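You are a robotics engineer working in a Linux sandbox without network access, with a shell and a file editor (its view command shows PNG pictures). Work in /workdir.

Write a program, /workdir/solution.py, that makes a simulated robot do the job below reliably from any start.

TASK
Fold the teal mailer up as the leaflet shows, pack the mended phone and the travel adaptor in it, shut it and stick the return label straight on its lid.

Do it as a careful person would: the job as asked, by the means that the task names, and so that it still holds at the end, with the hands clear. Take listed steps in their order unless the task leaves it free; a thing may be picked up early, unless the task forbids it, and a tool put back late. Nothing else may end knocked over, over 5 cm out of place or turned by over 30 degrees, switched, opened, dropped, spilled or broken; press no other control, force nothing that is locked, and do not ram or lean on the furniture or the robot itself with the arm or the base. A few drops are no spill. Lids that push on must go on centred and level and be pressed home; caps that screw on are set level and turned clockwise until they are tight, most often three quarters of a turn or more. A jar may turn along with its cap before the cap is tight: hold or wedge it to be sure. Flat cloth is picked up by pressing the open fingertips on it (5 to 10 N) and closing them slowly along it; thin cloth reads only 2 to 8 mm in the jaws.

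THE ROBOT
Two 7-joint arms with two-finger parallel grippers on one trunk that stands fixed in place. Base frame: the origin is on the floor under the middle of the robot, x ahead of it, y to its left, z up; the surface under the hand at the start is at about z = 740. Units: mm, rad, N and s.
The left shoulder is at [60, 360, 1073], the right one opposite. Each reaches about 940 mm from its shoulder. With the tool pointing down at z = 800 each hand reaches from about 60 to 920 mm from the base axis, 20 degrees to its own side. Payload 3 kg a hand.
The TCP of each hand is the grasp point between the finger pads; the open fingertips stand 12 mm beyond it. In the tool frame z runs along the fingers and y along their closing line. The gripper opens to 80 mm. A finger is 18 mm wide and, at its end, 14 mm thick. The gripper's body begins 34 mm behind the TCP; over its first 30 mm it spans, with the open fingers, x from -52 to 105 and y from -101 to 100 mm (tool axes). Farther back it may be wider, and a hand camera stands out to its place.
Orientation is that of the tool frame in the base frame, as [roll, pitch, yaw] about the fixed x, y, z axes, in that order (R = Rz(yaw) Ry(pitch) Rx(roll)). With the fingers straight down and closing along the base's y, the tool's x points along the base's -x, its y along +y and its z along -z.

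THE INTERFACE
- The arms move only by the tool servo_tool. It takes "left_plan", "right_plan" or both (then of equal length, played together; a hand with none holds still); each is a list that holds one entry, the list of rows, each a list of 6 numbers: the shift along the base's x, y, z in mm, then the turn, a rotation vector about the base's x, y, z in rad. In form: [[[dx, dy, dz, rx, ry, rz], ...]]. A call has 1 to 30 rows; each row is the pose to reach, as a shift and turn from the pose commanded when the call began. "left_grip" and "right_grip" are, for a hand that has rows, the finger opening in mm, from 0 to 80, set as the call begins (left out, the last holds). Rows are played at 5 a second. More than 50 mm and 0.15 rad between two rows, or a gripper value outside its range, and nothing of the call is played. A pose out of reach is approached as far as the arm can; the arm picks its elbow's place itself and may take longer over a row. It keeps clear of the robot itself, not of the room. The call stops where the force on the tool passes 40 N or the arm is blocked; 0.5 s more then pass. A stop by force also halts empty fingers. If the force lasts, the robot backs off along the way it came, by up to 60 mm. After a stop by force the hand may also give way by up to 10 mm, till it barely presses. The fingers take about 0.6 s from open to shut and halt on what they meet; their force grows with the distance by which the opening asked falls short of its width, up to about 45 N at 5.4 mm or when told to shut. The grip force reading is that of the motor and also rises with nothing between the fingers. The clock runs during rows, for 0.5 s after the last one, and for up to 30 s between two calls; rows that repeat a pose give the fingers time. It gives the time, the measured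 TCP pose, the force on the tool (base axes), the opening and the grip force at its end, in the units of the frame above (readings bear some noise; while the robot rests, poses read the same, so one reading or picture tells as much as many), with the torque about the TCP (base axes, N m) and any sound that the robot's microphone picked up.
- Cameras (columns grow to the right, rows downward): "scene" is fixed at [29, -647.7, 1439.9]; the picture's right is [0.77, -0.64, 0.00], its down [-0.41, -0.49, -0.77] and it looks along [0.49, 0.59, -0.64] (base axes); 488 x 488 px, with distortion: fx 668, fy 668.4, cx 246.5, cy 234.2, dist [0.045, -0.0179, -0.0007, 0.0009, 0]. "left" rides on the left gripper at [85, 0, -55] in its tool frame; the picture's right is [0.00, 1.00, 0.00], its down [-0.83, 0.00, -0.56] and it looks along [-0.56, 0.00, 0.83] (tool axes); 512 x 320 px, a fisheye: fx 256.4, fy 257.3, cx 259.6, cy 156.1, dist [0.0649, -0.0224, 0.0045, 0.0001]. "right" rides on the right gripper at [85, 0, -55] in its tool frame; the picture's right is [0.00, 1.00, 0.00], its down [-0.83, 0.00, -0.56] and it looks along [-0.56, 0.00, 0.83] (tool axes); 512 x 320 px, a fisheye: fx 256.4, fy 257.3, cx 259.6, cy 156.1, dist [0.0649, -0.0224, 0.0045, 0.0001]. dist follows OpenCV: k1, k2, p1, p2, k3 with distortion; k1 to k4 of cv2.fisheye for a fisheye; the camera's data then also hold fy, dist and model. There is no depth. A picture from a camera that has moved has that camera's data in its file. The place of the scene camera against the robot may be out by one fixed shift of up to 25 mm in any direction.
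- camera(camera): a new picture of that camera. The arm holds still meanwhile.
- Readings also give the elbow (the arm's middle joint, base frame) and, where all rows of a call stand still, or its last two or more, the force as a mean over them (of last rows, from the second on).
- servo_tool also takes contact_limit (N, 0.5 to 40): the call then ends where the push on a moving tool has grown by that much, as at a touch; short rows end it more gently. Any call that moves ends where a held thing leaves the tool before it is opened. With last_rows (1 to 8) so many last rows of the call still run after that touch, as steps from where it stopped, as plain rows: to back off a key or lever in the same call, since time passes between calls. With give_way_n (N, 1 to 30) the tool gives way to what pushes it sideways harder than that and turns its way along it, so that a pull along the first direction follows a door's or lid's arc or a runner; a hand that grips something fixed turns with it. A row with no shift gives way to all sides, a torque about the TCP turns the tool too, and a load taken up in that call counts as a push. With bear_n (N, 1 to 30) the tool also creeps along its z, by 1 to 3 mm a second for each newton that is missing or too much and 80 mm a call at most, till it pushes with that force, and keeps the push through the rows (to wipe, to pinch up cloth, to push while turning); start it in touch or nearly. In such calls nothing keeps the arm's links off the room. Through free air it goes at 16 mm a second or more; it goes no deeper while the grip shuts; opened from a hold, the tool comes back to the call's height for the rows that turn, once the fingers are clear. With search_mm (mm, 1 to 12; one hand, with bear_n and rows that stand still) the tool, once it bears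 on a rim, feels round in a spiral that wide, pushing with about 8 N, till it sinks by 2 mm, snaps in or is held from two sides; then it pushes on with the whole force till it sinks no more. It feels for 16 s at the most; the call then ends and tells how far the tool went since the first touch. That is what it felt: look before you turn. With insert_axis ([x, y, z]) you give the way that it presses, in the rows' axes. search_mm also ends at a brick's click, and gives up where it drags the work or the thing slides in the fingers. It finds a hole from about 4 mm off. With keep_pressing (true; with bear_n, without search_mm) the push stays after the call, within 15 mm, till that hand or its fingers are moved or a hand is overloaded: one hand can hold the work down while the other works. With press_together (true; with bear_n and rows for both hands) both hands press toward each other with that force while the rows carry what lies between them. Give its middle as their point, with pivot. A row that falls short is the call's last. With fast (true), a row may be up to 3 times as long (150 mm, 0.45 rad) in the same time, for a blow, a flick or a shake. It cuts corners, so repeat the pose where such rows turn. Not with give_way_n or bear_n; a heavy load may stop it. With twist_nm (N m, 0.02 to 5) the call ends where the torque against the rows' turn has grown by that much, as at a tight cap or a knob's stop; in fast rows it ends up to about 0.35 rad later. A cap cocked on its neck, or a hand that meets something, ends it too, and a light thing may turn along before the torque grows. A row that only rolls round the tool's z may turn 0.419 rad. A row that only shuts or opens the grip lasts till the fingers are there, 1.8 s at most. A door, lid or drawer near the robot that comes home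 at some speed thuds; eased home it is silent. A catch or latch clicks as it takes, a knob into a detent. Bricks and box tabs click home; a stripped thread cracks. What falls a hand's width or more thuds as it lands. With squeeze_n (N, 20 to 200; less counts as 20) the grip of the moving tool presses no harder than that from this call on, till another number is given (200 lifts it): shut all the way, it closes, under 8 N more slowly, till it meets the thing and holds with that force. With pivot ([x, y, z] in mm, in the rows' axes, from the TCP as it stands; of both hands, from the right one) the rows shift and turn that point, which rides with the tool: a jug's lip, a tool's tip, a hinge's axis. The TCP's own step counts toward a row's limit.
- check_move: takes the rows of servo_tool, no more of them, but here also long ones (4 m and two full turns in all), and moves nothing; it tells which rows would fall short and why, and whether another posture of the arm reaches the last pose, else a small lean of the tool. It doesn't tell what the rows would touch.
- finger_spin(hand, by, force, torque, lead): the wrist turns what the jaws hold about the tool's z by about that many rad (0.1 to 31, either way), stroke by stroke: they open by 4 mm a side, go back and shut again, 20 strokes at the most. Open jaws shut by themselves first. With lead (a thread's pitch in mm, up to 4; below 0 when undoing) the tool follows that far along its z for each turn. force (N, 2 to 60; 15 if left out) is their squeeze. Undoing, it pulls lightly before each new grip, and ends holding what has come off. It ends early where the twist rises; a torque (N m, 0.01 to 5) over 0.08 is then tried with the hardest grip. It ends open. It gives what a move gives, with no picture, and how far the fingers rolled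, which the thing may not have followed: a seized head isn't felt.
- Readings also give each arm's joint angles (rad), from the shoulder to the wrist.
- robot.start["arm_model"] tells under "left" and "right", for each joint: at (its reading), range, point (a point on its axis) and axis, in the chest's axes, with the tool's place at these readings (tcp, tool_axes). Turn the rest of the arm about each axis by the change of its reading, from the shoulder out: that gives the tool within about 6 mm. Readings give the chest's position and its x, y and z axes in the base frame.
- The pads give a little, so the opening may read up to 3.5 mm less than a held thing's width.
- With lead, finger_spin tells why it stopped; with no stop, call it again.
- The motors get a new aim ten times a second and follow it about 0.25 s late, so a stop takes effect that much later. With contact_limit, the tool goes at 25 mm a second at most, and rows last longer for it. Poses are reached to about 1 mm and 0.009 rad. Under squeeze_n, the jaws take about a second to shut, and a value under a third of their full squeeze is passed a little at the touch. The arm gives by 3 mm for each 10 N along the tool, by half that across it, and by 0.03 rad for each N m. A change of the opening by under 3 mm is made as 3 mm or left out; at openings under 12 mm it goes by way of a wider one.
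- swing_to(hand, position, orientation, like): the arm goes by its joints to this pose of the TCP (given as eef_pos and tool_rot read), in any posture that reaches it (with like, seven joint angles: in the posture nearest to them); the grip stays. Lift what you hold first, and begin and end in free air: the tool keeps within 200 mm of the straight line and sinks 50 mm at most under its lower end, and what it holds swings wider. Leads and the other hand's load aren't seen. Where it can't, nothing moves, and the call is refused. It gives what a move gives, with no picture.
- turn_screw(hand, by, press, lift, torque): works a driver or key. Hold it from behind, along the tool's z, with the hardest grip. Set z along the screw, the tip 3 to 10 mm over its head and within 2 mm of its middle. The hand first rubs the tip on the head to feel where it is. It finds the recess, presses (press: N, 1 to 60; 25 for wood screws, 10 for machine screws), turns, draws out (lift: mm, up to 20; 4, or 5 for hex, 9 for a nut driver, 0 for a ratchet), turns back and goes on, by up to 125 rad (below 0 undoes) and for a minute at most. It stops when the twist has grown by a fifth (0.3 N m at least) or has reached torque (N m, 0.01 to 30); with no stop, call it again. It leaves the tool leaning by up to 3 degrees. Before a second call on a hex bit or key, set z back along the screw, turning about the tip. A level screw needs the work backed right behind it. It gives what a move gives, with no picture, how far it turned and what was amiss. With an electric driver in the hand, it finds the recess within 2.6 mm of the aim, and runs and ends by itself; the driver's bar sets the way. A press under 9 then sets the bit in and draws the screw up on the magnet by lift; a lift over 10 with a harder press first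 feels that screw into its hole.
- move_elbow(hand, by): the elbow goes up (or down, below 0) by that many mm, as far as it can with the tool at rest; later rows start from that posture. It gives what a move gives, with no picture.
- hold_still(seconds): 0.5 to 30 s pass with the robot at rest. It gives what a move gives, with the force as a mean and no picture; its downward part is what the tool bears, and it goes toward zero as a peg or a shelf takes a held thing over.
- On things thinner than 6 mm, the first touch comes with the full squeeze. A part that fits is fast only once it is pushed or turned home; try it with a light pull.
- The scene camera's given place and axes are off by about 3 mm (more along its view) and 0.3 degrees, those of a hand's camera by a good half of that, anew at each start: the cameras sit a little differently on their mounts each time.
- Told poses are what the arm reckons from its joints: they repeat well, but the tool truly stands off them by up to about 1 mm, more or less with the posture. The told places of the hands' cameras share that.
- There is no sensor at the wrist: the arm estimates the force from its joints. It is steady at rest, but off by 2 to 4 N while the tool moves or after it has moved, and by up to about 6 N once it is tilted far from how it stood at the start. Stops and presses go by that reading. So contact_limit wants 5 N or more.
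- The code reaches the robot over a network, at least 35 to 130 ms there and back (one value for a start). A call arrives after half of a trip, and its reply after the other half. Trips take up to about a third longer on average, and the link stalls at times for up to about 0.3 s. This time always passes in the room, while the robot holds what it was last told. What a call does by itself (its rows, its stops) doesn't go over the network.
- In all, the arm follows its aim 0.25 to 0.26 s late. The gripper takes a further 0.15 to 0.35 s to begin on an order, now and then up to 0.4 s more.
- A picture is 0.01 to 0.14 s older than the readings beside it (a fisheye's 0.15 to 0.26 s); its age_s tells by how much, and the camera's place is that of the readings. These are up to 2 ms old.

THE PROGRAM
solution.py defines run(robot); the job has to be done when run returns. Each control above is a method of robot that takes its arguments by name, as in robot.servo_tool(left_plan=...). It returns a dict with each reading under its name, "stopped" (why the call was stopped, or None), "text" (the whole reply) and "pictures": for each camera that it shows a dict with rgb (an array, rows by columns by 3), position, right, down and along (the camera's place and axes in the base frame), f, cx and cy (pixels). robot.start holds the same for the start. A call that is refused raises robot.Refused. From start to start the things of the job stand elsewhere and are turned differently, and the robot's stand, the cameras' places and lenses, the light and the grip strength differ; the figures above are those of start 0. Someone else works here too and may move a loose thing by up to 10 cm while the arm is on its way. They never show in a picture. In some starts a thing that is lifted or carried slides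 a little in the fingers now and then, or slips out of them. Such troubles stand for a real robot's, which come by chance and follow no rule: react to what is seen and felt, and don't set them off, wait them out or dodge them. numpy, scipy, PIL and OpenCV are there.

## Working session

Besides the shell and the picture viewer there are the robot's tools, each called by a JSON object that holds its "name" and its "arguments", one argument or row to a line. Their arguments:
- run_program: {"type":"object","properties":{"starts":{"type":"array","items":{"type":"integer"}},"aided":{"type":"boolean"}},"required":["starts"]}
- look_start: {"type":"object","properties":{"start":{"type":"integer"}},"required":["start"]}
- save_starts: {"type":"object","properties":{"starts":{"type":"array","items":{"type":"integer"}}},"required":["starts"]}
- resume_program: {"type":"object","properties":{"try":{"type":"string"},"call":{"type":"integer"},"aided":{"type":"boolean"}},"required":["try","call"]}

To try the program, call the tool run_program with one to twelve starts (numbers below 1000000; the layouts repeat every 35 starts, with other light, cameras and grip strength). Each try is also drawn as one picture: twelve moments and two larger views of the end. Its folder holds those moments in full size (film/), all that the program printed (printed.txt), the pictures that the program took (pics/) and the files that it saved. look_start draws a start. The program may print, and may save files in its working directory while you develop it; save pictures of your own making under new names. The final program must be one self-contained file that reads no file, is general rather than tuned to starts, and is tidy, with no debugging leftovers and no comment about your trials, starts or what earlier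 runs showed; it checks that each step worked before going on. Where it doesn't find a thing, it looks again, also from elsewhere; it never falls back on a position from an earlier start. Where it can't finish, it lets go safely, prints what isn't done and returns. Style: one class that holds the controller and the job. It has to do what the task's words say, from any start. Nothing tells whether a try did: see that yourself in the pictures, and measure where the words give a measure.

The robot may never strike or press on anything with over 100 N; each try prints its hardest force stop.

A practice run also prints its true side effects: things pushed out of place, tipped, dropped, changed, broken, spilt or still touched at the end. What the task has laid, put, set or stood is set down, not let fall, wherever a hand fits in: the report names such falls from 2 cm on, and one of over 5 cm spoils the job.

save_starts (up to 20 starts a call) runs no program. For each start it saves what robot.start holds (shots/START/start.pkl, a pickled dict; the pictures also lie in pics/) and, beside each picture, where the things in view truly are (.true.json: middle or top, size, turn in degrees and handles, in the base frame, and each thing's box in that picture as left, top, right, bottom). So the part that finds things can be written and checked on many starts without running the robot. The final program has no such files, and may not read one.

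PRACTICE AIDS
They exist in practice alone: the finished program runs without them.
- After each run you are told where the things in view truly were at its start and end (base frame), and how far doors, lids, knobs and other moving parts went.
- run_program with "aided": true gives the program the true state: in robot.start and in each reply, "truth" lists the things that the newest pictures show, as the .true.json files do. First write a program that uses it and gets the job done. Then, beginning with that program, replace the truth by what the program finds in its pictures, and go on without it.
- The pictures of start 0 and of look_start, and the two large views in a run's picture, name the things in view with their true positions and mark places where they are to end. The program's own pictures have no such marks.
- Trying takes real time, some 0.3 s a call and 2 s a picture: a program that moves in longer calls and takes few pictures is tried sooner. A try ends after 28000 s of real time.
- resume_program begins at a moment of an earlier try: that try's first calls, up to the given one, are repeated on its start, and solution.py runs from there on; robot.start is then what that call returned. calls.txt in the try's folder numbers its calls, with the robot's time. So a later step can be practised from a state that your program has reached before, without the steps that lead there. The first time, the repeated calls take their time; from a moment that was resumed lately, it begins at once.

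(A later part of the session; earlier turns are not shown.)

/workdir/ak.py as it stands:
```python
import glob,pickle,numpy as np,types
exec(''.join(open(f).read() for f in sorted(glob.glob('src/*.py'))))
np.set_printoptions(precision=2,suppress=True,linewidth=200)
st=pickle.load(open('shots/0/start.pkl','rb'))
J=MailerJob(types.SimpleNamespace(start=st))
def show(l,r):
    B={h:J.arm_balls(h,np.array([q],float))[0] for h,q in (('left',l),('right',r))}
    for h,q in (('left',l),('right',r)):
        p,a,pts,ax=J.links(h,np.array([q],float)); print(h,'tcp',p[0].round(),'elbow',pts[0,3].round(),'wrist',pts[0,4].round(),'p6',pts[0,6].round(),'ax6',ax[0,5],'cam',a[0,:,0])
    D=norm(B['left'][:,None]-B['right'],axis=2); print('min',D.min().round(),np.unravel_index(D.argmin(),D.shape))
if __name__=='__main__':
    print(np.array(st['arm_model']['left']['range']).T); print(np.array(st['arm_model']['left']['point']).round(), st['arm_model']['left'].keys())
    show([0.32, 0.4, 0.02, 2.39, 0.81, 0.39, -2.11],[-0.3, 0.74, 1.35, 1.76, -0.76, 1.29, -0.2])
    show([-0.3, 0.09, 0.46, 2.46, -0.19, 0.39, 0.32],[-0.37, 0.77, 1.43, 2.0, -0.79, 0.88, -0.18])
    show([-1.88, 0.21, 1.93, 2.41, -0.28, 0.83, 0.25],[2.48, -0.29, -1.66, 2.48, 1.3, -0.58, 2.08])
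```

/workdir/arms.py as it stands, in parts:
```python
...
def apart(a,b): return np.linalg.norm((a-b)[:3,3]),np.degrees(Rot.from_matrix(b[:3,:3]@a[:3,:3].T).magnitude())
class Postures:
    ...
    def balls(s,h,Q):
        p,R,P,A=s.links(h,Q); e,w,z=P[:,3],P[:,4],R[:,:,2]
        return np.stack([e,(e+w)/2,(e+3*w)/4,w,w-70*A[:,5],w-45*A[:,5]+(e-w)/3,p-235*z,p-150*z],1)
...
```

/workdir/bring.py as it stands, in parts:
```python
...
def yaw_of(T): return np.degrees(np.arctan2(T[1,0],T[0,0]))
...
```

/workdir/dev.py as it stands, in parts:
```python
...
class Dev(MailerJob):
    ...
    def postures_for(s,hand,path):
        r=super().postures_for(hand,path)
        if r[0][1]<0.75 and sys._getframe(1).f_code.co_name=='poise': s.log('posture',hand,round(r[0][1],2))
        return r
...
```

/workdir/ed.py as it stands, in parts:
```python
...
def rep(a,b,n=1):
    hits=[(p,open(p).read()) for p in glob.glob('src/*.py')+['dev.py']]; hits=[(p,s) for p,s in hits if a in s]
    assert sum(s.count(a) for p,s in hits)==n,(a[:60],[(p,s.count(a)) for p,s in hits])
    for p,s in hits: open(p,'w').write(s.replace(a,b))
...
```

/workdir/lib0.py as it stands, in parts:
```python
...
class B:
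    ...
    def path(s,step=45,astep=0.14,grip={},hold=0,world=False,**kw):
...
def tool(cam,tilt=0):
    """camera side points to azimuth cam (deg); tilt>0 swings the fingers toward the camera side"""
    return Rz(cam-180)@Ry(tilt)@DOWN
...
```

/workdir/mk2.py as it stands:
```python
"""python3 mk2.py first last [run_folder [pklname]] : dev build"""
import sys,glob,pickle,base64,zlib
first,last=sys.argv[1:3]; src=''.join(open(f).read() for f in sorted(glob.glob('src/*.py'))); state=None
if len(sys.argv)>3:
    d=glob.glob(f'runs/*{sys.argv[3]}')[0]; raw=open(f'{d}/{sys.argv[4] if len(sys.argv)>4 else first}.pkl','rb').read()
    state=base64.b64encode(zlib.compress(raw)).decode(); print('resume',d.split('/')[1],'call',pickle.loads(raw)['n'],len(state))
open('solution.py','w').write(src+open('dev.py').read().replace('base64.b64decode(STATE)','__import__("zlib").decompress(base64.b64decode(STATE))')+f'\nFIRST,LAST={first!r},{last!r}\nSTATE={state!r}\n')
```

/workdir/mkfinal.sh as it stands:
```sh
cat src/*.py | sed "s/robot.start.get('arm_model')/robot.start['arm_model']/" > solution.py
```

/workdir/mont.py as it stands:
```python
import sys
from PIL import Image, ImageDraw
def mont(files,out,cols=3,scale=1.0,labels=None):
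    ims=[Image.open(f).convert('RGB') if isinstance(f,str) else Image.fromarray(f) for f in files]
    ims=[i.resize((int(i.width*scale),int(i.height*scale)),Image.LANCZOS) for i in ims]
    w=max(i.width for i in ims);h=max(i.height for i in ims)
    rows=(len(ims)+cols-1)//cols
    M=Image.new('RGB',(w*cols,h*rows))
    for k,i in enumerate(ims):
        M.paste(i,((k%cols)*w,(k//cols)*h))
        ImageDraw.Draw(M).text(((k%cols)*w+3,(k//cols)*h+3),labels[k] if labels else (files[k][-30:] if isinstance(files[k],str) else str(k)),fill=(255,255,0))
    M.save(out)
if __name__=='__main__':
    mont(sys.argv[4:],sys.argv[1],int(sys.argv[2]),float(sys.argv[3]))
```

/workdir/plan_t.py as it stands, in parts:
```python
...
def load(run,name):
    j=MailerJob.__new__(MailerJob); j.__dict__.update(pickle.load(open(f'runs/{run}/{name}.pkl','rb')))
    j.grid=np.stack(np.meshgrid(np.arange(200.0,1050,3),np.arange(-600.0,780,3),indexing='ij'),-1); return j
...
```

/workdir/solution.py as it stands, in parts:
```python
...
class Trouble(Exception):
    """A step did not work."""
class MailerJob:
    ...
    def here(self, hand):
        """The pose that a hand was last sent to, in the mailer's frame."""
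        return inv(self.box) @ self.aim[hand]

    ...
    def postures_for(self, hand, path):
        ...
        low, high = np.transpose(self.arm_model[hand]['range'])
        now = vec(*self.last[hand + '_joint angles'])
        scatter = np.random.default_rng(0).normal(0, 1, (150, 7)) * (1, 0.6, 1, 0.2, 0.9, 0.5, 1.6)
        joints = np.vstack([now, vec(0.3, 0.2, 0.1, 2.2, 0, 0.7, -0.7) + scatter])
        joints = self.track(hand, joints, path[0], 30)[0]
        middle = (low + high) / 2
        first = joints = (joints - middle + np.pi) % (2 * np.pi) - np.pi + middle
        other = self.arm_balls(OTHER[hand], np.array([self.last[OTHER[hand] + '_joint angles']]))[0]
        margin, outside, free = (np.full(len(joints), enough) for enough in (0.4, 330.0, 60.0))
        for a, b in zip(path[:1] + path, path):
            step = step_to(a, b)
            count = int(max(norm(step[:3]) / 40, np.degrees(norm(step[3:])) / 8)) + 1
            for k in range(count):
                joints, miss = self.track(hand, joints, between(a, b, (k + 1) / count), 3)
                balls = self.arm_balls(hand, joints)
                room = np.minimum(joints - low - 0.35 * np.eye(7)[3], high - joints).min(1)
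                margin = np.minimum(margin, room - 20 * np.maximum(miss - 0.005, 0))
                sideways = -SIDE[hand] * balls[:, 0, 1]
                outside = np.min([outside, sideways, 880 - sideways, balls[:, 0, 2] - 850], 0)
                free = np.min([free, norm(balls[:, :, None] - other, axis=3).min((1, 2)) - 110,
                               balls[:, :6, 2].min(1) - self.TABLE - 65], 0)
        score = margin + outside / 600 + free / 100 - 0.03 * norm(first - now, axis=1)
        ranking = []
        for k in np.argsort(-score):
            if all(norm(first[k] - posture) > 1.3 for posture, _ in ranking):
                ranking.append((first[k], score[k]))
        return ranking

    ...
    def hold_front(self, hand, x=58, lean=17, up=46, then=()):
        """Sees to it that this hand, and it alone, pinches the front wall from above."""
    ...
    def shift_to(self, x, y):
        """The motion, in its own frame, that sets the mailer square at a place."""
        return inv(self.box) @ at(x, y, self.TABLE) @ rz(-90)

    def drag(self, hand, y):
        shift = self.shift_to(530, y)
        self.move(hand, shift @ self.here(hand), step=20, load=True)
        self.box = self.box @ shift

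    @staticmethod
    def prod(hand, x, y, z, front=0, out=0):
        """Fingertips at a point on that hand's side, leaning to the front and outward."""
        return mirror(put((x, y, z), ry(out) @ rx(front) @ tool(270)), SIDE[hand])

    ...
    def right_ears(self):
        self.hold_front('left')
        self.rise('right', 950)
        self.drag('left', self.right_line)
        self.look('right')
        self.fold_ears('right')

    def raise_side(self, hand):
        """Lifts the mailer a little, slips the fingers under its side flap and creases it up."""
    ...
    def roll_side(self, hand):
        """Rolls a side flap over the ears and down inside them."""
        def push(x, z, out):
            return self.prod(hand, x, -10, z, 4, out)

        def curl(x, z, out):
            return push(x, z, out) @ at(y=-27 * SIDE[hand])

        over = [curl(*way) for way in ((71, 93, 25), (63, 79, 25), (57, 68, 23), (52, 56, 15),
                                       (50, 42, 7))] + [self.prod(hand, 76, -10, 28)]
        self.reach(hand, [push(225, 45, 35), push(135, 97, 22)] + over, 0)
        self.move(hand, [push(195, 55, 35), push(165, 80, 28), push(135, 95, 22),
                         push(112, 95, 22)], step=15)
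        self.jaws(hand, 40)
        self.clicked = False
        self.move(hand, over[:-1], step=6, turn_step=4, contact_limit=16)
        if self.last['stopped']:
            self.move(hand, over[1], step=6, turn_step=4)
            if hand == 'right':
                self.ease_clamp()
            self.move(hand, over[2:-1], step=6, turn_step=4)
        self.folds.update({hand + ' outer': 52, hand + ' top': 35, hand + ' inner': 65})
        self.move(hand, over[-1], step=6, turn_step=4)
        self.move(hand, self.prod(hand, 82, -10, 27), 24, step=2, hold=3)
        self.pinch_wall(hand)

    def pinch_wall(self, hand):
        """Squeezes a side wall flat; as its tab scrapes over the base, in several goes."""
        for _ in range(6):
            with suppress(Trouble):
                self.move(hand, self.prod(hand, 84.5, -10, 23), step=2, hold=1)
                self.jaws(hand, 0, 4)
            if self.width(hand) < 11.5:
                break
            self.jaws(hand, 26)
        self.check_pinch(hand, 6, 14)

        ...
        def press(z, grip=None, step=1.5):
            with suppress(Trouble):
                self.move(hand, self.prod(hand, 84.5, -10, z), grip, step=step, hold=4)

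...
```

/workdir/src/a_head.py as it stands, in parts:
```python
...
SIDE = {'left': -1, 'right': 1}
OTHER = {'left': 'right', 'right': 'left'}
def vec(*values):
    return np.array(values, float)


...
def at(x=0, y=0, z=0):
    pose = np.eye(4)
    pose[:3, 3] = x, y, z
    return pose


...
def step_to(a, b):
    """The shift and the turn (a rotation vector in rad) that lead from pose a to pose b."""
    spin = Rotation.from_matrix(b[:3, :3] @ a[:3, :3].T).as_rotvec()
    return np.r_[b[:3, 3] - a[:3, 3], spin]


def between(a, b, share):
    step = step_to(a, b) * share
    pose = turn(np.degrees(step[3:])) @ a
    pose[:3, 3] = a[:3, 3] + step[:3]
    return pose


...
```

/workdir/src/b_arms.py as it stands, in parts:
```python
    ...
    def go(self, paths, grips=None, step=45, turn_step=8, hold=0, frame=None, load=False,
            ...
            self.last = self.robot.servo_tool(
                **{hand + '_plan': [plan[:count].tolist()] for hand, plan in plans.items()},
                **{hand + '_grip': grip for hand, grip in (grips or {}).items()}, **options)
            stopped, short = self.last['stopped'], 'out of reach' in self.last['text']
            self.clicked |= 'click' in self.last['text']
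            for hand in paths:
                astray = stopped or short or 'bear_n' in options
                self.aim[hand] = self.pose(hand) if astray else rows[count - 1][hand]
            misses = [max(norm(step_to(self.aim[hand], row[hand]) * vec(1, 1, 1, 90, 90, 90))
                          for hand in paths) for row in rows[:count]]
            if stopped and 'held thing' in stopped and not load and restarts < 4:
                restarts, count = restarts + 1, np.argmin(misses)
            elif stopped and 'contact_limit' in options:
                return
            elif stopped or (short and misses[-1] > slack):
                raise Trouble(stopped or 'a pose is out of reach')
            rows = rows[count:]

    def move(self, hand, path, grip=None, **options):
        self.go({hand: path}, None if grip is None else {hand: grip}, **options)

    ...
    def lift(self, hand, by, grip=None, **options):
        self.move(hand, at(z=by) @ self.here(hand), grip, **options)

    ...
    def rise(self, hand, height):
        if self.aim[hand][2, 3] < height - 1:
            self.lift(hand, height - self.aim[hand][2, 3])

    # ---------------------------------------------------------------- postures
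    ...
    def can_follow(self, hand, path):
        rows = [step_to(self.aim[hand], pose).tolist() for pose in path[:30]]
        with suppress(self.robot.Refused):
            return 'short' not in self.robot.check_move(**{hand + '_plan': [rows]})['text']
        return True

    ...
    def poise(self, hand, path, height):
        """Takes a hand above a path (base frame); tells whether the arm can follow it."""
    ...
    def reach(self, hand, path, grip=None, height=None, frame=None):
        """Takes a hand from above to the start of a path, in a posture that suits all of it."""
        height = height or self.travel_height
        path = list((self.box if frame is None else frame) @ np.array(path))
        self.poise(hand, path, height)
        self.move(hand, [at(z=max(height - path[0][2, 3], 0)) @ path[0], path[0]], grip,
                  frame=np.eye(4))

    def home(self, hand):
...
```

```bash
cd /workdir && python3 - <<'E'
import glob,json
for f in sorted(glob.glob('runs/144_start2123/pics/*.json'))[-20:]:
    j=json.load(open(f)); print(f[-14:-5],[round(v) for v in j['position']],[round(v,2) for v in j['along']])
E
d=runs/144_start2123/pics; python3 mont.py v/a.png 3 1.2 $d/497_left.png $d/510_left.png $d/578_left.png $d/610_left.png $d/632_right.png $d/651_left.png
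```

```text
304_right [548, -49, 1047] [-0.0, 0.44, -0.9]
/328_left [548, 332, 1046] [0.0, -0.44, -0.9]
349_right [549, -52, 1047] [0.0, 0.43, -0.9]
430_right [545, -52, 1047] [0.01, 0.44, -0.9]
/466_left [546, 319, 1045] [-0.0, -0.45, -0.89]
/497_left [544, 314, 1046] [0.0, -0.44, -0.9]
/510_left [545, 312, 1045] [-0.0, -0.44, -0.9]
/516_left [802, 340, 904] [-0.0, 0.72, -0.69]
/518_left [800, 340, 825] [0.01, 0.73, -0.69]
/532_left [544, 312, 1046] [0.01, -0.44, -0.9]
/537_left [521, 271, 972] [-0.0, -0.49, -0.87]
/543_left [694, 610, 929] [0.0, -0.57, -0.82]
/545_left [694, 609, 851] [0.01, -0.56, -0.83]
/557_left [545, 312, 1046] [-0.0, -0.44, -0.9]
/562_left [519, 271, 970] [0.01, -0.5, -0.87]
/578_left [544, 313, 1046] [0.01, -0.44, -0.9]
/610_left [546, 312, 1046] [-0.0, -0.44, -0.9]
632_right [546, -70, 1046] [0.0, 0.45, -0.9]
/651_left [546, 316, 1046] [0.01, -0.44, -0.9]
/656_left [552, 330, 1086] [0.0, -0.44, -0.9]
```

View /workdir/v/a.png

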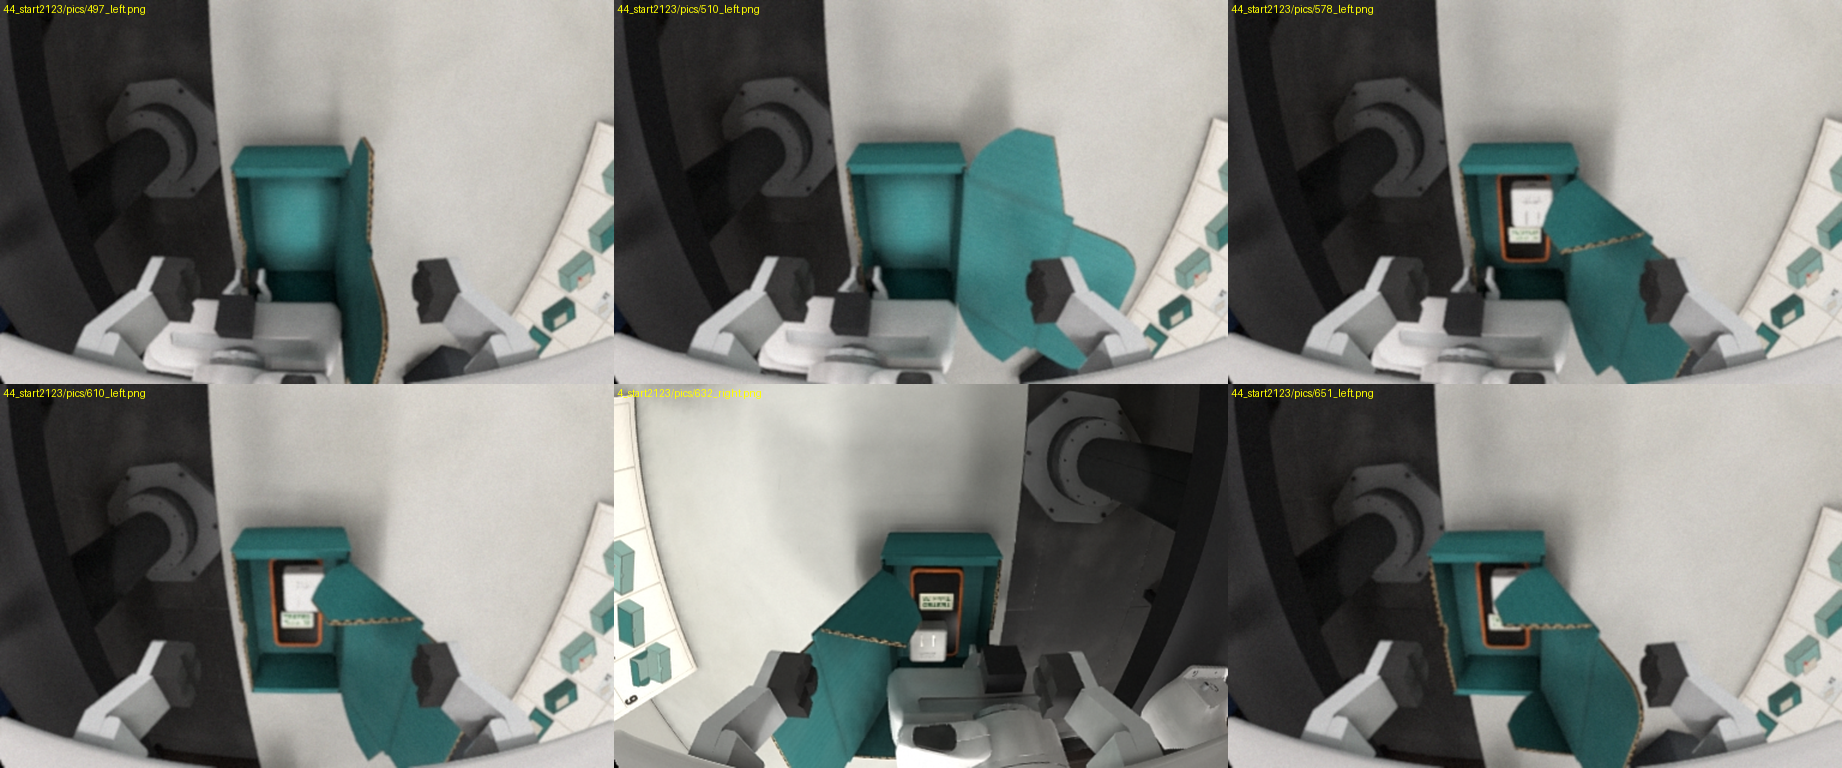

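```bash
cd /workdir && cp -r src src_bak3 && python3 - <<'E'
from ak import *
show([0.16,0.89,-0.65,2.06,1.36,1.91,0.15],[0.44,1.1,0.9,1.3,-0.87,1.15,-0.15])
show([-0.72,0.74,0.25,2.1,0.94,1.4,0.34],[0.44,1.1,0.9,1.3,-0.87,1.15,-0.15])
E
cat ed.py; cat src/c_eyes.py | sed -n 150,283p
```

```text
left tcp [504. 388. 792.] elbow [ 351.  364. 1221.] wrist [492. 572. 920.] p6 [505. 485. 813.] ax6 [-0.99  0.05 -0.16] cam [-0.02 -0.21  0.98]
right tcp [441. 272. 853.] elbow [ 308. -172. 1171.] wrist [ 428.  186. 1061.] p6 [441. 272. 953.] ax6 [-0.99  0.16  0.  ] cam [-0.01 -1.    0.  ]
min 184.0 (np.int64(0), np.int64(6))
left tcp [508. 391. 795.] elbow [ 278.  524. 1253.] wrist [477. 576. 918.] p6 [509. 488. 816.] ax6 [-0.94  0.07 -0.35] cam [-0.02 -0.21  0.98]
right tcp [441. 272. 853.] elbow [ 308. -172. 1171.] wrist [ 428.  186. 1061.] p6 [441. 272. 953.] ax6 [-0.99  0.16  0.  ] cam [-0.01 -1.    0.  ]
min 285.0 (np.int64(1), np.int64(6))
"""helpers for editing src"""
import glob
def rep(a,b,n=1):
    hits=[(p,open(p).read()) for p in glob.glob('src/*.py')+['dev.py']]; hits=[(p,s) for p,s in hits if a in s]
    assert sum(s.count(a) for p,s in hits)==n,(a[:60],[(p,s.count(a)) for p,s in hits])
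    for p,s in hits: open(p,'w').write(s.replace(a,b))
def cut(a,b,new):
    """replace from a up to (not including) b"""
    hits=[(p,open(p).read()) for p in glob.glob('src/*.py')+['dev.py']]; hits=[(p,s) for p,s in hits if a in s]
    assert len(hits)==1 and hits[0][1].count(a)==1,(a,len(hits)); p,s=hits[0]; i=s.index(a); j=len(s) if b is None else s.index(b,i+1); open(p,'w').write(s[:i]+new+s[j:])
            offsets, change = np.concatenate([f[2] for f in found]), np.zeros(len(x))
            for _ in range(6):
                miss = offsets - slopes @ change
                weighted = slopes.T / (1 + (miss / (reach / 4)) ** 2) ** 2 / reach
                known = weighted @ slopes + prior
                change = np.linalg.solve(known, weighted @ offsets - prior @ x)
            x = x + change
        model(x)
        share = (np.abs(miss) < 1.5).sum() / max(sum(f[3] for f in found), 20)
        return x, share

    # ---------------------------------------------------------------- finding things

    @staticmethod
    def mailer_faces(pose, folds):
        """Both faces of each panel, with the creases folded by these angles."""
        poses, faces = {None: pose @ at(z=1.5)}, []
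        for name, (parent, point, axis, outline) in PANELS.items():
            poses[name] = poses[parent] @ at(*point) @ turn(axis * folds.get(name, 0)) @ at(*-point)
            faces += [apply(poses[name], raised(outline, 1.5)),
                      apply(poses[name], raised(outline[::-1], -1.5))]
        return faces

    def find_blank(self, views):
        """The pose of the flat blank, wherever it lies, or None."""
        mask = np.zeros((601, 601), np.uint8)
        for face in self.mailer_faces(at(300, 300), {}):
            cv2.fillPoly(mask, [face[:, 1::-1].round().astype(np.int32)], 1)
        pattern = 2.0 * mask - cv2.dilate(mask, np.ones((41, 41), np.uint8))
        chart = np.clip(self.chart(views, 'teal', 3) / 0.1 - 1.3, -1, 1)
        _, pose = self.match(chart, lambda p: map_coordinates(pattern, (p + 300).T, order=0).T,
                             300, range(0, 360, 5))
        x, share = self.fit(views, lambda x: self.mailer_faces(pose @ flat(*x), {})[::2],
                            (20, 20, 5), 'teal')
        return pose @ flat(*x) if share > 0.5 else None

    def calibrate(self, views):
        """Finds how each camera sits on its mount, from views of the flat blank from all round."""
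        def model(x):
            for hand, part in zip(SIDE, x[3:].reshape(2, 6)):
                self.mount[hand] = at(*part[:3]) @ turn(part[3:])
            return self.mailer_faces(self.box @ flat(*x[:3]), {})[::2]

        spread = (5, 5, 2) + (1.5, 1.5, 1.5, 0.35, 0.35, 0.35) * 2
        self.box = self.box @ flat(*self.fit(views, model, spread, 'teal', (6, 4, 3, 3))[0][:3])

    def find_thing(self, name, views, base=0, within=None):
        """The pose of the phone, the adaptor or the label, or None if the views don't show it.

        It lies base above the table, and within a mask of the chart if one is given.
        """
        half, _, height, colour = THINGS[name]
        chart = self.chart(views, colour, base + height)

        def band(p, low, high, middle=np.eye(4), size=half):
            inside = (gap(p, middle, size) > low) & (gap(p, middle, size) <= high)
            return inside / inside.sum()

        if name == 'phone':
            chart, yaws, least = np.clip(chart / 0.3, 0, 1), range(0, 180, 6), 0.25

            def weights(p):
                return band(p, -4, 1) - band(p, -99, -9) - band(p, 14, 24)
        elif name == 'label':
            chart, yaws, least = np.clip(chart - 0.8, -0.4, 0.3), range(-180, 1, 5), 0.25

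            def weights(p):
                feeder = band(p, -99, -3, at(0, 51), vec(60, 59)) * (gap(p, np.eye(4), half) > 4)
                return band(p, -99, -2) - feeder / feeder.sum()
        else:
            plain = (chart > 0.55) & (self.chart(views, 'teal', base + height) < 0.08)
            level = cv2.blur(np.where(plain, chart, 0), (41, 41))
            level /= cv2.blur(plain * 1.0, (41, 41)) + 1e-6
            chart = np.where(plain, np.clip(chart / (level + 1e-6) - 1, -0.1, 0.3), 0)
            yaws, least = range(0, 180, 10), 0.07

            def weights(p):
                return band(p, -99, -2) - band(p, 3, 14)
        if within is not None:
            chart = np.where(within, chart, 0)
        score, pose = self.match(chart, weights, 130 if name == 'label' else 90, yaws)
        return self.fit_thing(name, views, pose @ at(z=base)) if score > least else None

    def fit_thing(self, name, views, pose):
        half, radius, height, colour = THINGS[name]
        outline = loop(rounded(*half, radius), 3)
        levels = (height, 2) if name == 'phone' else (height,)
        x, share = self.fit(
            views, lambda x: [apply(pose @ flat(*x), raised(outline, z)) for z in levels],
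            (5, 5, 8), 'dark' if name == 'phone' else colour, (6, 5, 4, 3, 3))
        return pose @ flat(*x) if share > 0.45 else None

    def fit_mailer(self, views, pose, folds, changes):
        """The share of the outline found, and the pose and folds that fit the views best."""
        names = list(PANELS)[1:]
        guess = vec(*(folds.get(name, 0) for name in names))
        spread = [5, 5, 2] + [changes.get(name, (0, 3))[1] for name in names]

        def state(x):
            return pose @ flat(*x[:3]), dict(zip(names, guess + x[3:]))

        x, share = self.fit(views, lambda x: self.mailer_faces(*state(x)), spread, 'teal')
        return share, *state(x)

    def search_mailer(self, views, folds):
        """The pose, all round the one last known, at which the mailer covers the most teal."""
        points = np.vstack(self.mailer_faces(np.eye(4), folds)[::2])[::6]
        shifts = np.array([at(x, y) for x, y in product(range(-120, 121, 10), repeat=2)])
        best = (-np.inf, None)
        for yaw in range(-32, 33, 8):
            poses = self.box @ shifts @ rz(yaw)
            teal = self.sample(views, 'teal', apply(poses, points).reshape(-1, 3))
            score = np.nan_to_num(np.clip(teal / 0.1 - 1.3, -1, 1)).reshape(len(poses), -1).sum(1)
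            if score.max() > best[0]:
                best = score.max(), poses[score.argmax()]
        return best[1]

    def measure(self, views, changes):
        """Corrects the mailer's pose and folds by the views; tells whether it was in its place.

        changes gives a likely angle and a doubt for each fold that has just been worked on.
        """
        hoped = {**self.folds, **{name: angle for name, (angle, _) in changes.items()}}
        undone = [{**hoped, name: self.folds.get(name, 0)} for name in changes] + [self.folds]
        fits = [self.fit_mailer(views, self.box, folds, changes)
                for folds in [hoped] + [folds for folds in undone if folds != hoped]]
        if max(fit[0] for fit in fits) < 0.65:
            fits.append(self.fit_mailer(views, self.search_mailer(views, hoped), hoped, changes))
        share, pose, folds = max(fits, key=lambda fit: fit[0] + 0.04 * (fit is fits[0]))
        if share < 0.5:
            return False
        shift = norm(step_to(self.box, pose)[:3])
        self.box, self.folds = pose, folds
        return shift < 20
```

```bash
cd /workdir && python3 - <<'E'
exec(open('ed.py').read())
rep("""            elif stopped and 'contact_limit' in options:
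                return
""","""            elif short and 'other arm' in self.last['text'] and restarts < 3:
                self.make_way(OTHER[hand] if restarts != 1 else hand)
                restarts, count = restarts + 1, np.argmin(misses)
            elif stopped and 'contact_limit' in options:
                return
""")
rep("""    def move(self, hand, path, grip=None, **options):
""","""    def make_way(self, hand):
        \"\"\"Lowers an arm's elbow, which takes it outward and away from the other arm.\"\"\"
        if self.last[hand + '_elbow'][2] > 1150:
            with suppress(self.robot.Refused):
                self.last = self.robot.move_elbow(hand=hand, by=-20)

    def move(self, hand, path, grip=None, **options):
""")
rep("""        if self.aim[hand][2, 3] < height - 1:
            self.lift(hand, height - self.aim[hand][2, 3])
""","""        \"\"\"Takes a hand up; where the arm can't go straight, outward or with the fingers down.\"\"\"
        if self.aim[hand][2, 3] >= height - 1:
            return
        top = at(z=height - self.aim[hand][2, 3]) @ self.aim[hand]
        upright = at(*top[:3, 3]) @ tool(yaw_of(top))
        ends = (at(y=-SIDE[hand] * out) @ end for out in (0, 60, 120) for end in (top, upright))
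        end = next((end for end in ends if self.can_follow(hand, [end])), upright)
        self.move(hand, end, frame=np.eye(4), slack=np.inf)
""")
rep("""        self.poise(hand, path, height)
        self.move(hand, [at(z=max(height - path[0][2, 3], 0)) @ path[0], path[0]], grip,
                  frame=np.eye(4))
""","""        for slack in (np.inf, 4):
            self.poise(hand, path, height)
            self.move(hand, [at(z=max(height - path[0][2, 3], 0)) @ path[0], path[0]], grip,
                      frame=np.eye(4), slack=slack)
            if apart(self.aim[hand], path[0]) < 4:
                return
""")
rep("""            misses = [max(norm(step_to(self.aim[hand], row[hand]) * vec(1, 1, 1, 90, 90, 90))
                          for hand in paths) for row in rows[:count]]
""","""            misses = [max(apart(self.aim[hand], row[hand]) for hand in paths)
                      for row in rows[:count]]
""")
rep("""def between(a, b, share):
""","""def apart(a, b):
    \"\"\"How far two poses differ, with a turn counted as the way of a point 90 from its axis.\"\"\"
    return norm(step_to(a, b) * vec(1, 1, 1, 90, 90, 90))


def between(a, b, share):
""")
E
sed -n '/    def go/,/def make_way/p' src/b_arms.py; ls runs/144_start2123/film | head -20
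```

```text
    def go(self, paths, grips=None, step=45, turn_step=8, hold=0, frame=None, load=False,
           slack=4, **options):
        """Moves hands through poses (in the mailer's frame unless another is given).

        With load, the call's stop for a thing that has left the jaws raises Trouble; so does an
        end more than slack short of the last pose.
        """
        frame = self.box if frame is None else frame
        paths = {hand: list(frame @ np.reshape(path, (-1, 4, 4))) for hand, path in paths.items()}
        rows = self.rows_along(paths, step, turn_step)
        rows += rows[-1:] * hold
        restarts = 0
        while rows:
            count = 20 if len(rows) > 30 else len(rows)
            plans = {hand: np.array([step_to(self.aim[hand], row[hand]) for row in rows[:count]])
                     for hand in paths}
            far = np.max([norm(plan[:, 3:], axis=1) for plan in plans.values()], 0) > 2.9
            count = max(far.argmax(), 1) if far.any() else count
            self.last = self.robot.servo_tool(
                **{hand + '_plan': [plan[:count].tolist()] for hand, plan in plans.items()},
                **{hand + '_grip': grip for hand, grip in (grips or {}).items()}, **options)
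            stopped, short = self.last['stopped'], 'out of reach' in self.last['text']
            self.clicked |= 'click' in self.last['text']
            for hand in paths:
                astray = stopped or short or 'bear_n' in options
                self.aim[hand] = self.pose(hand) if astray else rows[count - 1][hand]
            misses = [max(apart(self.aim[hand], row[hand]) for hand in paths)
                      for row in rows[:count]]
            if stopped and 'held thing' in stopped and not load and restarts < 4:
                restarts, count = restarts + 1, np.argmin(misses)
            elif short and 'other arm' in self.last['text'] and restarts < 3:
                self.make_way(OTHER[hand] if restarts != 1 else hand)
                restarts, count = restarts + 1, np.argmin(misses)
            elif stopped and 'contact_limit' in options:
                return
            elif stopped or (short and misses[-1] > slack):
                raise Trouble(stopped or 'a pose is out of reach')
            rows = rows[count:]

    def make_way(self, hand):
00_0s.png
01_52s.png
02_87s.png
03_127s.png
04_181s.png
05_257s.png
06_399s.png
07_550s.png
08_719s.png
09_844s.png
10_990s.png
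11_1145s.png
```

```bash
cd /workdir && python3 - <<'E'
exec(open('ed.py').read())
rep("""            elif short and 'other arm' in self.last['text'] and restarts < 3:
                self.make_way(OTHER[hand] if restarts != 1 else hand)
                restarts, count = restarts + 1, np.argmin(misses)
            elif stopped and 'contact_limit' in options:
                return
            elif stopped or (short and misses[-1] > slack):
                raise Trouble(stopped or 'a pose is out of reach')
""","""            elif stopped and 'contact_limit' in options:
                return
            elif stopped:
                raise Trouble(stopped)
            elif short and 'other arm' in self.last['text'] and restarts < 3:
                self.make_way(hand if restarts == 1 else OTHER[hand])
                restarts, count = restarts + 1, np.argmin(misses)
            elif short and misses[-1] > slack:
                raise Trouble('a pose is out of reach')
            elif short and misses[-1] > 4:
                return
""")
rep("""(0.4, 330.0, 60.0))
""","""(0.4, 0.0, 150.0))
        beside = np.clip(220 - SIDE[hand] * self.box[1, 3], 330, 500)
""")
rep("""np.min([outside, sideways, 880 - sideways, balls[:, 0, 2] - 850], 0)
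""","""np.min([outside, sideways - beside, 550 - sideways,
                                  balls[:, 0, 2] - 1180], 0)
""")
rep("""        score = margin + outside / 600 + free / 100 - 0.03 * norm(first - now, axis=1)
""","""        score = (margin + outside / 600 + np.minimum(free / 100, 0.5 + free / 600)
                 - 0.03 * norm(first - now, axis=1))
""")
rep("r[0][1]<0.75","r[0][1]<0.2")
rep("""        shift = self.shift_to(530, y)
        self.move(hand, shift @ self.here(hand), step=20, load=True)
        self.box = self.box @ shift
""","""        shift = self.shift_to(530, y)
        if apart(shift, np.eye(4)) > 7:
            self.move(hand, shift @ self.here(hand), step=20, load=True)
            self.box = self.box @ shift
""")
rep("""        self.hold_front('left')
        self.raise_side('right')
""","""        self.hold_front('left')
        self.drag('left', self.right_line)
        self.raise_side('right')
""")
rep("""    def pinch_wall(self, hand):
""","""    def pinch_wall(self, hand, y=-10):
""")
rep("""self.prod(hand, 84.5, -10, 23), step=2, hold=1)""","""self.prod(hand, 84.5, y, 23), step=2, hold=1)""")
rep("""                return
            self.pinch_wall(hand)
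""","""                return
            self.pinch_wall(hand, -10 if self.holder else -8)
            press(23)  # draws the mailer back where the press has pushed it off
""")
E
sh mkfinal.sh; awk 'length>100' solution.py; python3 -m pyflakes solution.py 2>/dev/null; python3 -c "import solution"; grep -n "postures_for" solution.py
```

```text
359:    def postures_for(self, hand, path):
432:            ranking = self.postures_for(hand, [stage, top] + path)
868:                    + self.postures_for('left', [pose @ at(z=-150), pose] + onward(grip))[0][1])
```

View /workdir/runs/148_start2117/film.png

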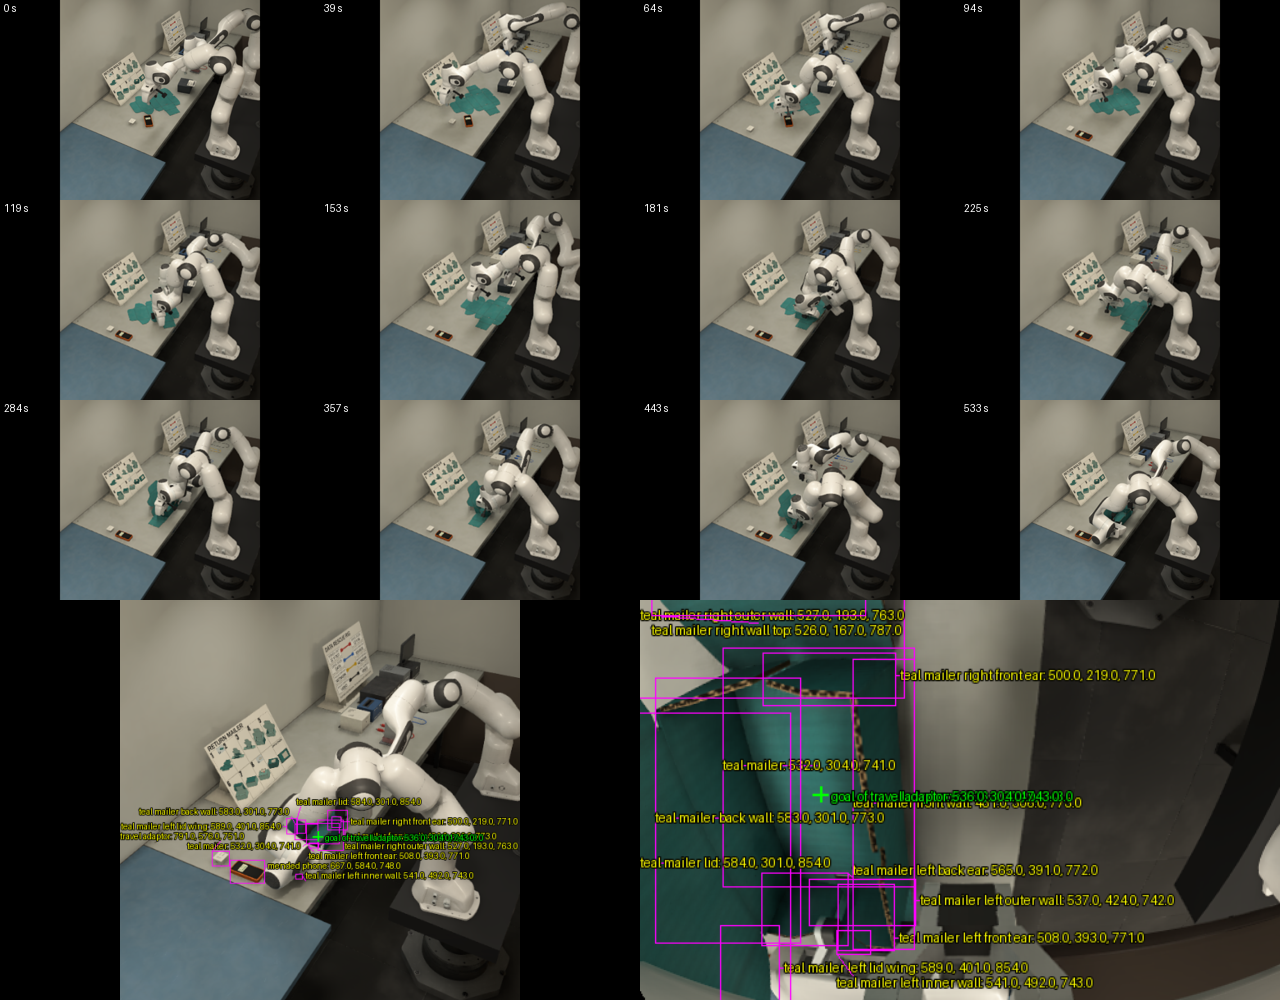

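```bash
cd /workdir && python3 mk2.py survey stick_label
```

```text
(no output)
```

{"name": "run_program", "arguments": {
  "starts": [3506,3507,3508,3511,3513,3515,3516,3517,3520,3522,3523,3525],
  "aided": true
}}

```text
start 3506: the program ran to its end; ended at 510 s after 367 calls; force stops 5, the hardest at 40 N; side effects: none; picture: runs/150_start3506/film.png
truly, at the start (base frame, mm): teal mailer middle [597.0, -81.0, 741.0], turned 152.0 degrees; mended phone middle [626.0, 383.0, 748.0], turned 11.0 degrees; teal mailer inside top [595.0, -84.0, 743.0], turned 152.0 degrees; travel adaptor middle [593.0, 245.0, 751.0], turned 172.0 degrees; return label middle [670.0, -384.0, 815.0], turned -75.0 degrees; teal mailer lid middle [519.0, -225.0, 741.0], turned to -0.0 degrees (shut 90.0, open 0.0); teal mailer tuck flap middle [482.0, -293.0, 741.0], turned to -0.0 degrees (shut 90.0, open 0.0); teal mailer right lid wing middle [431.0, -177.0, 741.0], turned to 0.0 degrees (shut 90.0, open 0.0); teal mailer back wall middle [557.0, -154.0, 741.0], turned to -0.0 degrees (shut 90.0, open 0.0); teal mailer left lid wing middle [607.0, -273.0, 741.0], turned to 0.0 degrees (shut 90.0, open 0.0); teal mailer right front ear middle [541.0, 42.0, 741.0], turned to -0.0 degrees (shut 90.0, open 0.0); teal mailer right back ear middle [464.0, -101.0, 741.0], turned to 0.0 degrees (shut 90.0, open 0.0); teal mailer left back ear middle [653.0, -204.0, 741.0], turned to 0.0 degrees (shut 90.0, open 0.0); teal mailer right inner wall middle [431.0, 9.0, 741.0], turned to -0.0 degrees (shut 90.0, open 0.0); teal mailer right wall top middle [461.0, -7.0, 741.0], turned to -0.0 degrees (shut 90.0, open 0.0); teal mailer right outer wall middle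 [492.0, -23.0, 741.0], turned to -0.0 degrees (shut 90.0, open 0.0)
truly, at the end (base frame, mm): teal mailer middle [537.0, 85.0, 742.0], turned -82.0 degrees; mended phone middle [816.0, 391.0, 748.0], turned 0.0 degrees; teal mailer inside top [541.0, 85.0, 743.0], turned -82.0 degrees; travel adaptor middle [712.0, 430.0, 751.0], turned -180.0 degrees; return label middle [670.0, -384.0, 815.0], turned -75.0 degrees; teal mailer front wall middle [462.0, 74.0, 760.0], turned to 36.6 degrees (shut 90.0, open 0.0); teal mailer left front ear middle [448.0, 181.0, 759.0], turned to -0.2 degrees (shut 90.0, open 0.0); teal mailer left outer wall middle [521.0, 203.0, 742.0], turned to 0.0 degrees (shut 90.0, open 0.0); teal mailer right front ear middle [477.0, -32.0, 759.0], turned to -0.2 degrees (shut 90.0, open 0.0); teal mailer left wall top middle [516.0, 238.0, 742.0], turned to 0.3 degrees (shut 90.0, open 0.0); teal mailer left back ear middle [603.0, 202.0, 742.0], turned to 0.7 degrees (shut 90.0, open 0.0); teal mailer left inner wall middle [512.0, 272.0, 742.0], turned to 0.5 degrees (shut 90.0, open 0.0); teal mailer back wall middle [620.0, 96.0, 742.0], turned to 0.0 degrees (shut 90.0, open 0.0); teal mailer left lid wing middle [686.0, 206.0, 742.0], turned to 0.1 degrees (shut 90.0, open 0.0); teal mailer right outer wall middle [554.0, -34.0, 742.0], turned to 0.2 degrees (shut 90.0, open 0.0); teal mailer lid middle [700.0, 107.0, 742.0], turned to -0.0 degrees (shut 90.0, open 0.0)
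truly, parts that move: teal mailer lid turns from 90 (shut) to 0 (open) degrees: -0 at the start, -0.1 to 0.1 on the way, -0 at the end; teal mailer tuck flap turns from 90 (shut) to 0 (open) degrees: -0 at the start, -0 to 0.4 on the way, 0.4 at the end; teal mailer right lid wing turns from 90 (shut) to 0 (open) degrees: 0 at the start, 0 to 0.4 on the way, 0.1 at the end; teal mailer back wall turns from 90 (shut) to 0 (open) degrees: -0 at the start, -0.3 to 1.5 on the way, 0 at the end; teal mailer left lid wing turns from 90 (shut) to 0 (open) degrees: 0 at the start, 0 to 3 on the way, 0.1 at the end; teal mailer right front ear turns from 90 (shut) to 0 (open) degrees: -0 at the start, -0.4 to 0.2 on the way, -0.2 at the end; teal mailer right back ear turns from 90 (shut) to 0 (open) degrees: 0 at the start, 0 to 0.6 on the way, 0.1 at the end; teal mailer left back ear turns from 90 (shut) to 0 (open) degrees: 0 at the start, 0 to 4.8 on the way, 0.7 at the end
Trouble while trying to fold the front wall: the card clings to the right hand
Trouble while trying to fold the front wall: the blank is not to be seen
Trouble while trying to fold the front wall: the right hand has missed the card
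Not done: fold the front wall, fold the back wall, turn in the left ears, turn in the right ears, lock the right wall, lock the left wall, open the lid wide, pack the phone, pack the adaptor, fold the left wing, fold the right wing, tuck the flap in, press the lid home, stick the label on

start 3507: the program ran to its end; ended at 1215 s after 777 calls; force stops 1, the hardest at 51 N; side effects: none; picture: runs/150_start3507/film.png
truly, at the start (base frame, mm): teal mailer middle [679.0, 139.0, 741.0], turned 77.0 degrees; mended phone middle [676.0, 495.0, 748.0], turned 45.0 degrees; teal mailer inside top [675.0, 140.0, 743.0], turned 77.0 degrees; travel adaptor middle [489.0, 369.0, 751.0], turned 130.0 degrees; return label middle [573.0, -215.0, 815.0], turned -112.0 degrees; teal mailer left lid wing middle [496.0, 79.0, 741.0], turned to 0.0 degrees (shut 90.0, open 0.0); teal mailer left back ear middle [575.0, 53.0, 741.0], turned to 0.0 degrees (shut 90.0, open 0.0); teal mailer left inner wall middle [636.0, -45.0, 741.0], turned to -0.0 degrees (shut 90.0, open 0.0); teal mailer left wall top middle [644.0, -12.0, 741.0], turned to -0.0 degrees (shut 90.0, open 0.0); teal mailer left outer wall middle [651.0, 22.0, 741.0], turned to -0.0 degrees (shut 90.0, open 0.0); label feeder middle [621.0, -234.0, 777.0], turned -112.0 degrees; teal mailer lid middle [519.0, 176.0, 741.0], turned to -0.0 degrees (shut 90.0, open 0.0); teal mailer back wall middle [598.0, 158.0, 741.0], turned to -0.0 degrees (shut 90.0, open 0.0); teal mailer tuck flap middle [443.0, 194.0, 741.0], turned to -0.0 degrees (shut 90.0, open 0.0); teal mailer left front ear middle [734.0, 16.0, 741.0], turned to -0.0 degrees (shut 90.0, open 0.0); teal mailer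 right lid wing middle [541.0, 274.0, 741.0], turned to 0.0 degrees (shut 90.0, open 0.0)
truly, at the end (base frame, mm): teal mailer middle [529.0, 105.0, 741.0], turned -92.0 degrees; return label middle [529.0, 86.0, 804.0], turned -92.0 degrees; label feeder middle [620.0, -234.0, 777.0], turned -112.0 degrees; teal mailer left wall top middle [532.0, 190.0, 805.0], turned to 89.6 degrees (shut 90.0, open 0.0); teal mailer left outer wall middle [532.0, 193.0, 773.0], turned to 89.6 degrees (shut 90.0, open 0.0); teal mailer left lid wing middle [534.0, 181.0, 779.0], turned to 90.6 degrees (shut 90.0, open 0.0); teal mailer left inner wall middle [532.0, 186.0, 774.0], turned to 89.8 degrees (shut 90.0, open 0.0); teal mailer left front ear middle [503.0, 191.0, 772.0], turned to 89.4 degrees (shut 90.0, open 0.0); teal mailer lid middle [529.0, 105.0, 802.0], turned to 91.5 degrees (shut 90.0, open 0.0); teal mailer right wall top middle [526.0, 20.0, 805.0], turned to 88.8 degrees (shut 90.0, open 0.0); teal mailer back wall middle [580.0, 103.0, 773.0], turned to 91.2 degrees (shut 90.0, open 0.0); teal mailer front wall middle [477.0, 107.0, 773.0], turned to 89.2 degrees (shut 90.0, open 0.0); teal mailer tuck flap middle [480.0, 107.0, 772.0], turned to 88.1 degrees (shut 90.0, open 0.0); laptop disk middle [568.0, -525.0, 797.0], turned 0.0 degrees; teal mailer right outer wall middle [526.0, 16.0, 773.0], turned to 89.6 degrees (shut 90.0, open 0.0); teal mailer right inner wall middle [526.0, 23.0, 774.0], turned to 90.5 degrees (shut 90.0, open 0.0)
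truly, parts that move: teal mailer left lid wing turns from 90 (shut) to 0 (open) degrees: 0 at the start, -13.7 to 172 on the way, 90.6 at the end; teal mailer left back ear turns from 90 (shut) to 0 (open) degrees: 0 at the start, 0 to 142.5 on the way, 89.5 at the end; teal mailer left inner wall turns from 90 (shut) to 0 (open) degrees: -0 at the start, -0 to 109.8 on the way, 89.8 at the end; teal mailer left wall top turns from 90 (shut) to 0 (open) degrees: -0 at the start, -0 to 99.4 on the way, 89.6 at the end; teal mailer left outer wall turns from 90 (shut) to 0 (open) degrees: -0 at the start, -0 to 90.4 on the way, 89.6 at the end; teal mailer lid turns from 90 (shut) to 0 (open) degrees: -0 at the start, -65.5 to 91.5 on the way, 91.5 at the end; teal mailer back wall turns from 90 (shut) to 0 (open) degrees: -0 at the start, -0.1 to 137.7 on the way, 91.2 at the end; teal mailer tuck flap turns from 90 (shut) to 0 (open) degrees: -0 at the start, -0 to 121.2 on the way, 88.1 at the end
The mailer is folded, packed, shut and labelled.

start 3508: the program ran to its end; ended at 1245 s after 801 calls; force stops 2, the hardest at 56 N; side effects: none; picture: runs/150_start3508/film.png
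truly, at the start (base frame, mm): teal mailer middle [571.0, -22.0, 741.0], turned -53.0 degrees; mended phone middle [704.0, 385.0, 748.0], turned 152.0 degrees; teal mailer inside top [574.0, -19.0, 743.0], turned -53.0 degrees; travel adaptor middle [498.0, 217.0, 751.0], turned -85.0 degrees; return label middle [687.0, -243.0, 815.0], turned -118.0 degrees; teal mailer right front ear middle [569.0, -157.0, 741.0], turned to -0.0 degrees (shut 90.0, open 0.0); teal mailer front wall middle [504.0, -71.0, 741.0], turned to 0.0 degrees (shut 90.0, open 0.0); teal mailer right outer wall middle [642.0, -118.0, 741.0], turned to -0.0 degrees (shut 90.0, open 0.0); teal mailer right wall top middle [663.0, -146.0, 741.0], turned to -0.0 degrees (shut 90.0, open 0.0); label feeder middle [732.0, -267.0, 777.0], turned -118.0 degrees; teal mailer right inner wall middle [683.0, -173.0, 741.0], turned to -0.0 degrees (shut 90.0, open 0.0); teal mailer left lid wing middle [643.0, 157.0, 741.0], turned to 0.0 degrees (shut 90.0, open 0.0); teal mailer left back ear middle [572.0, 113.0, 741.0], turned to 0.0 degrees (shut 90.0, open 0.0); teal mailer right back ear middle [700.0, -59.0, 741.0], turned to 0.0 degrees (shut 90.0, open 0.0); teal mailer left inner wall middle [458.0, 130.0, 741.0], turned to -0.0 degrees (shut 90.0, open 0.0); teal mailer left front ear middle [441.0, 16.0, 741.0], turned to -0.0 degrees (shut 90.0, open 0.0)
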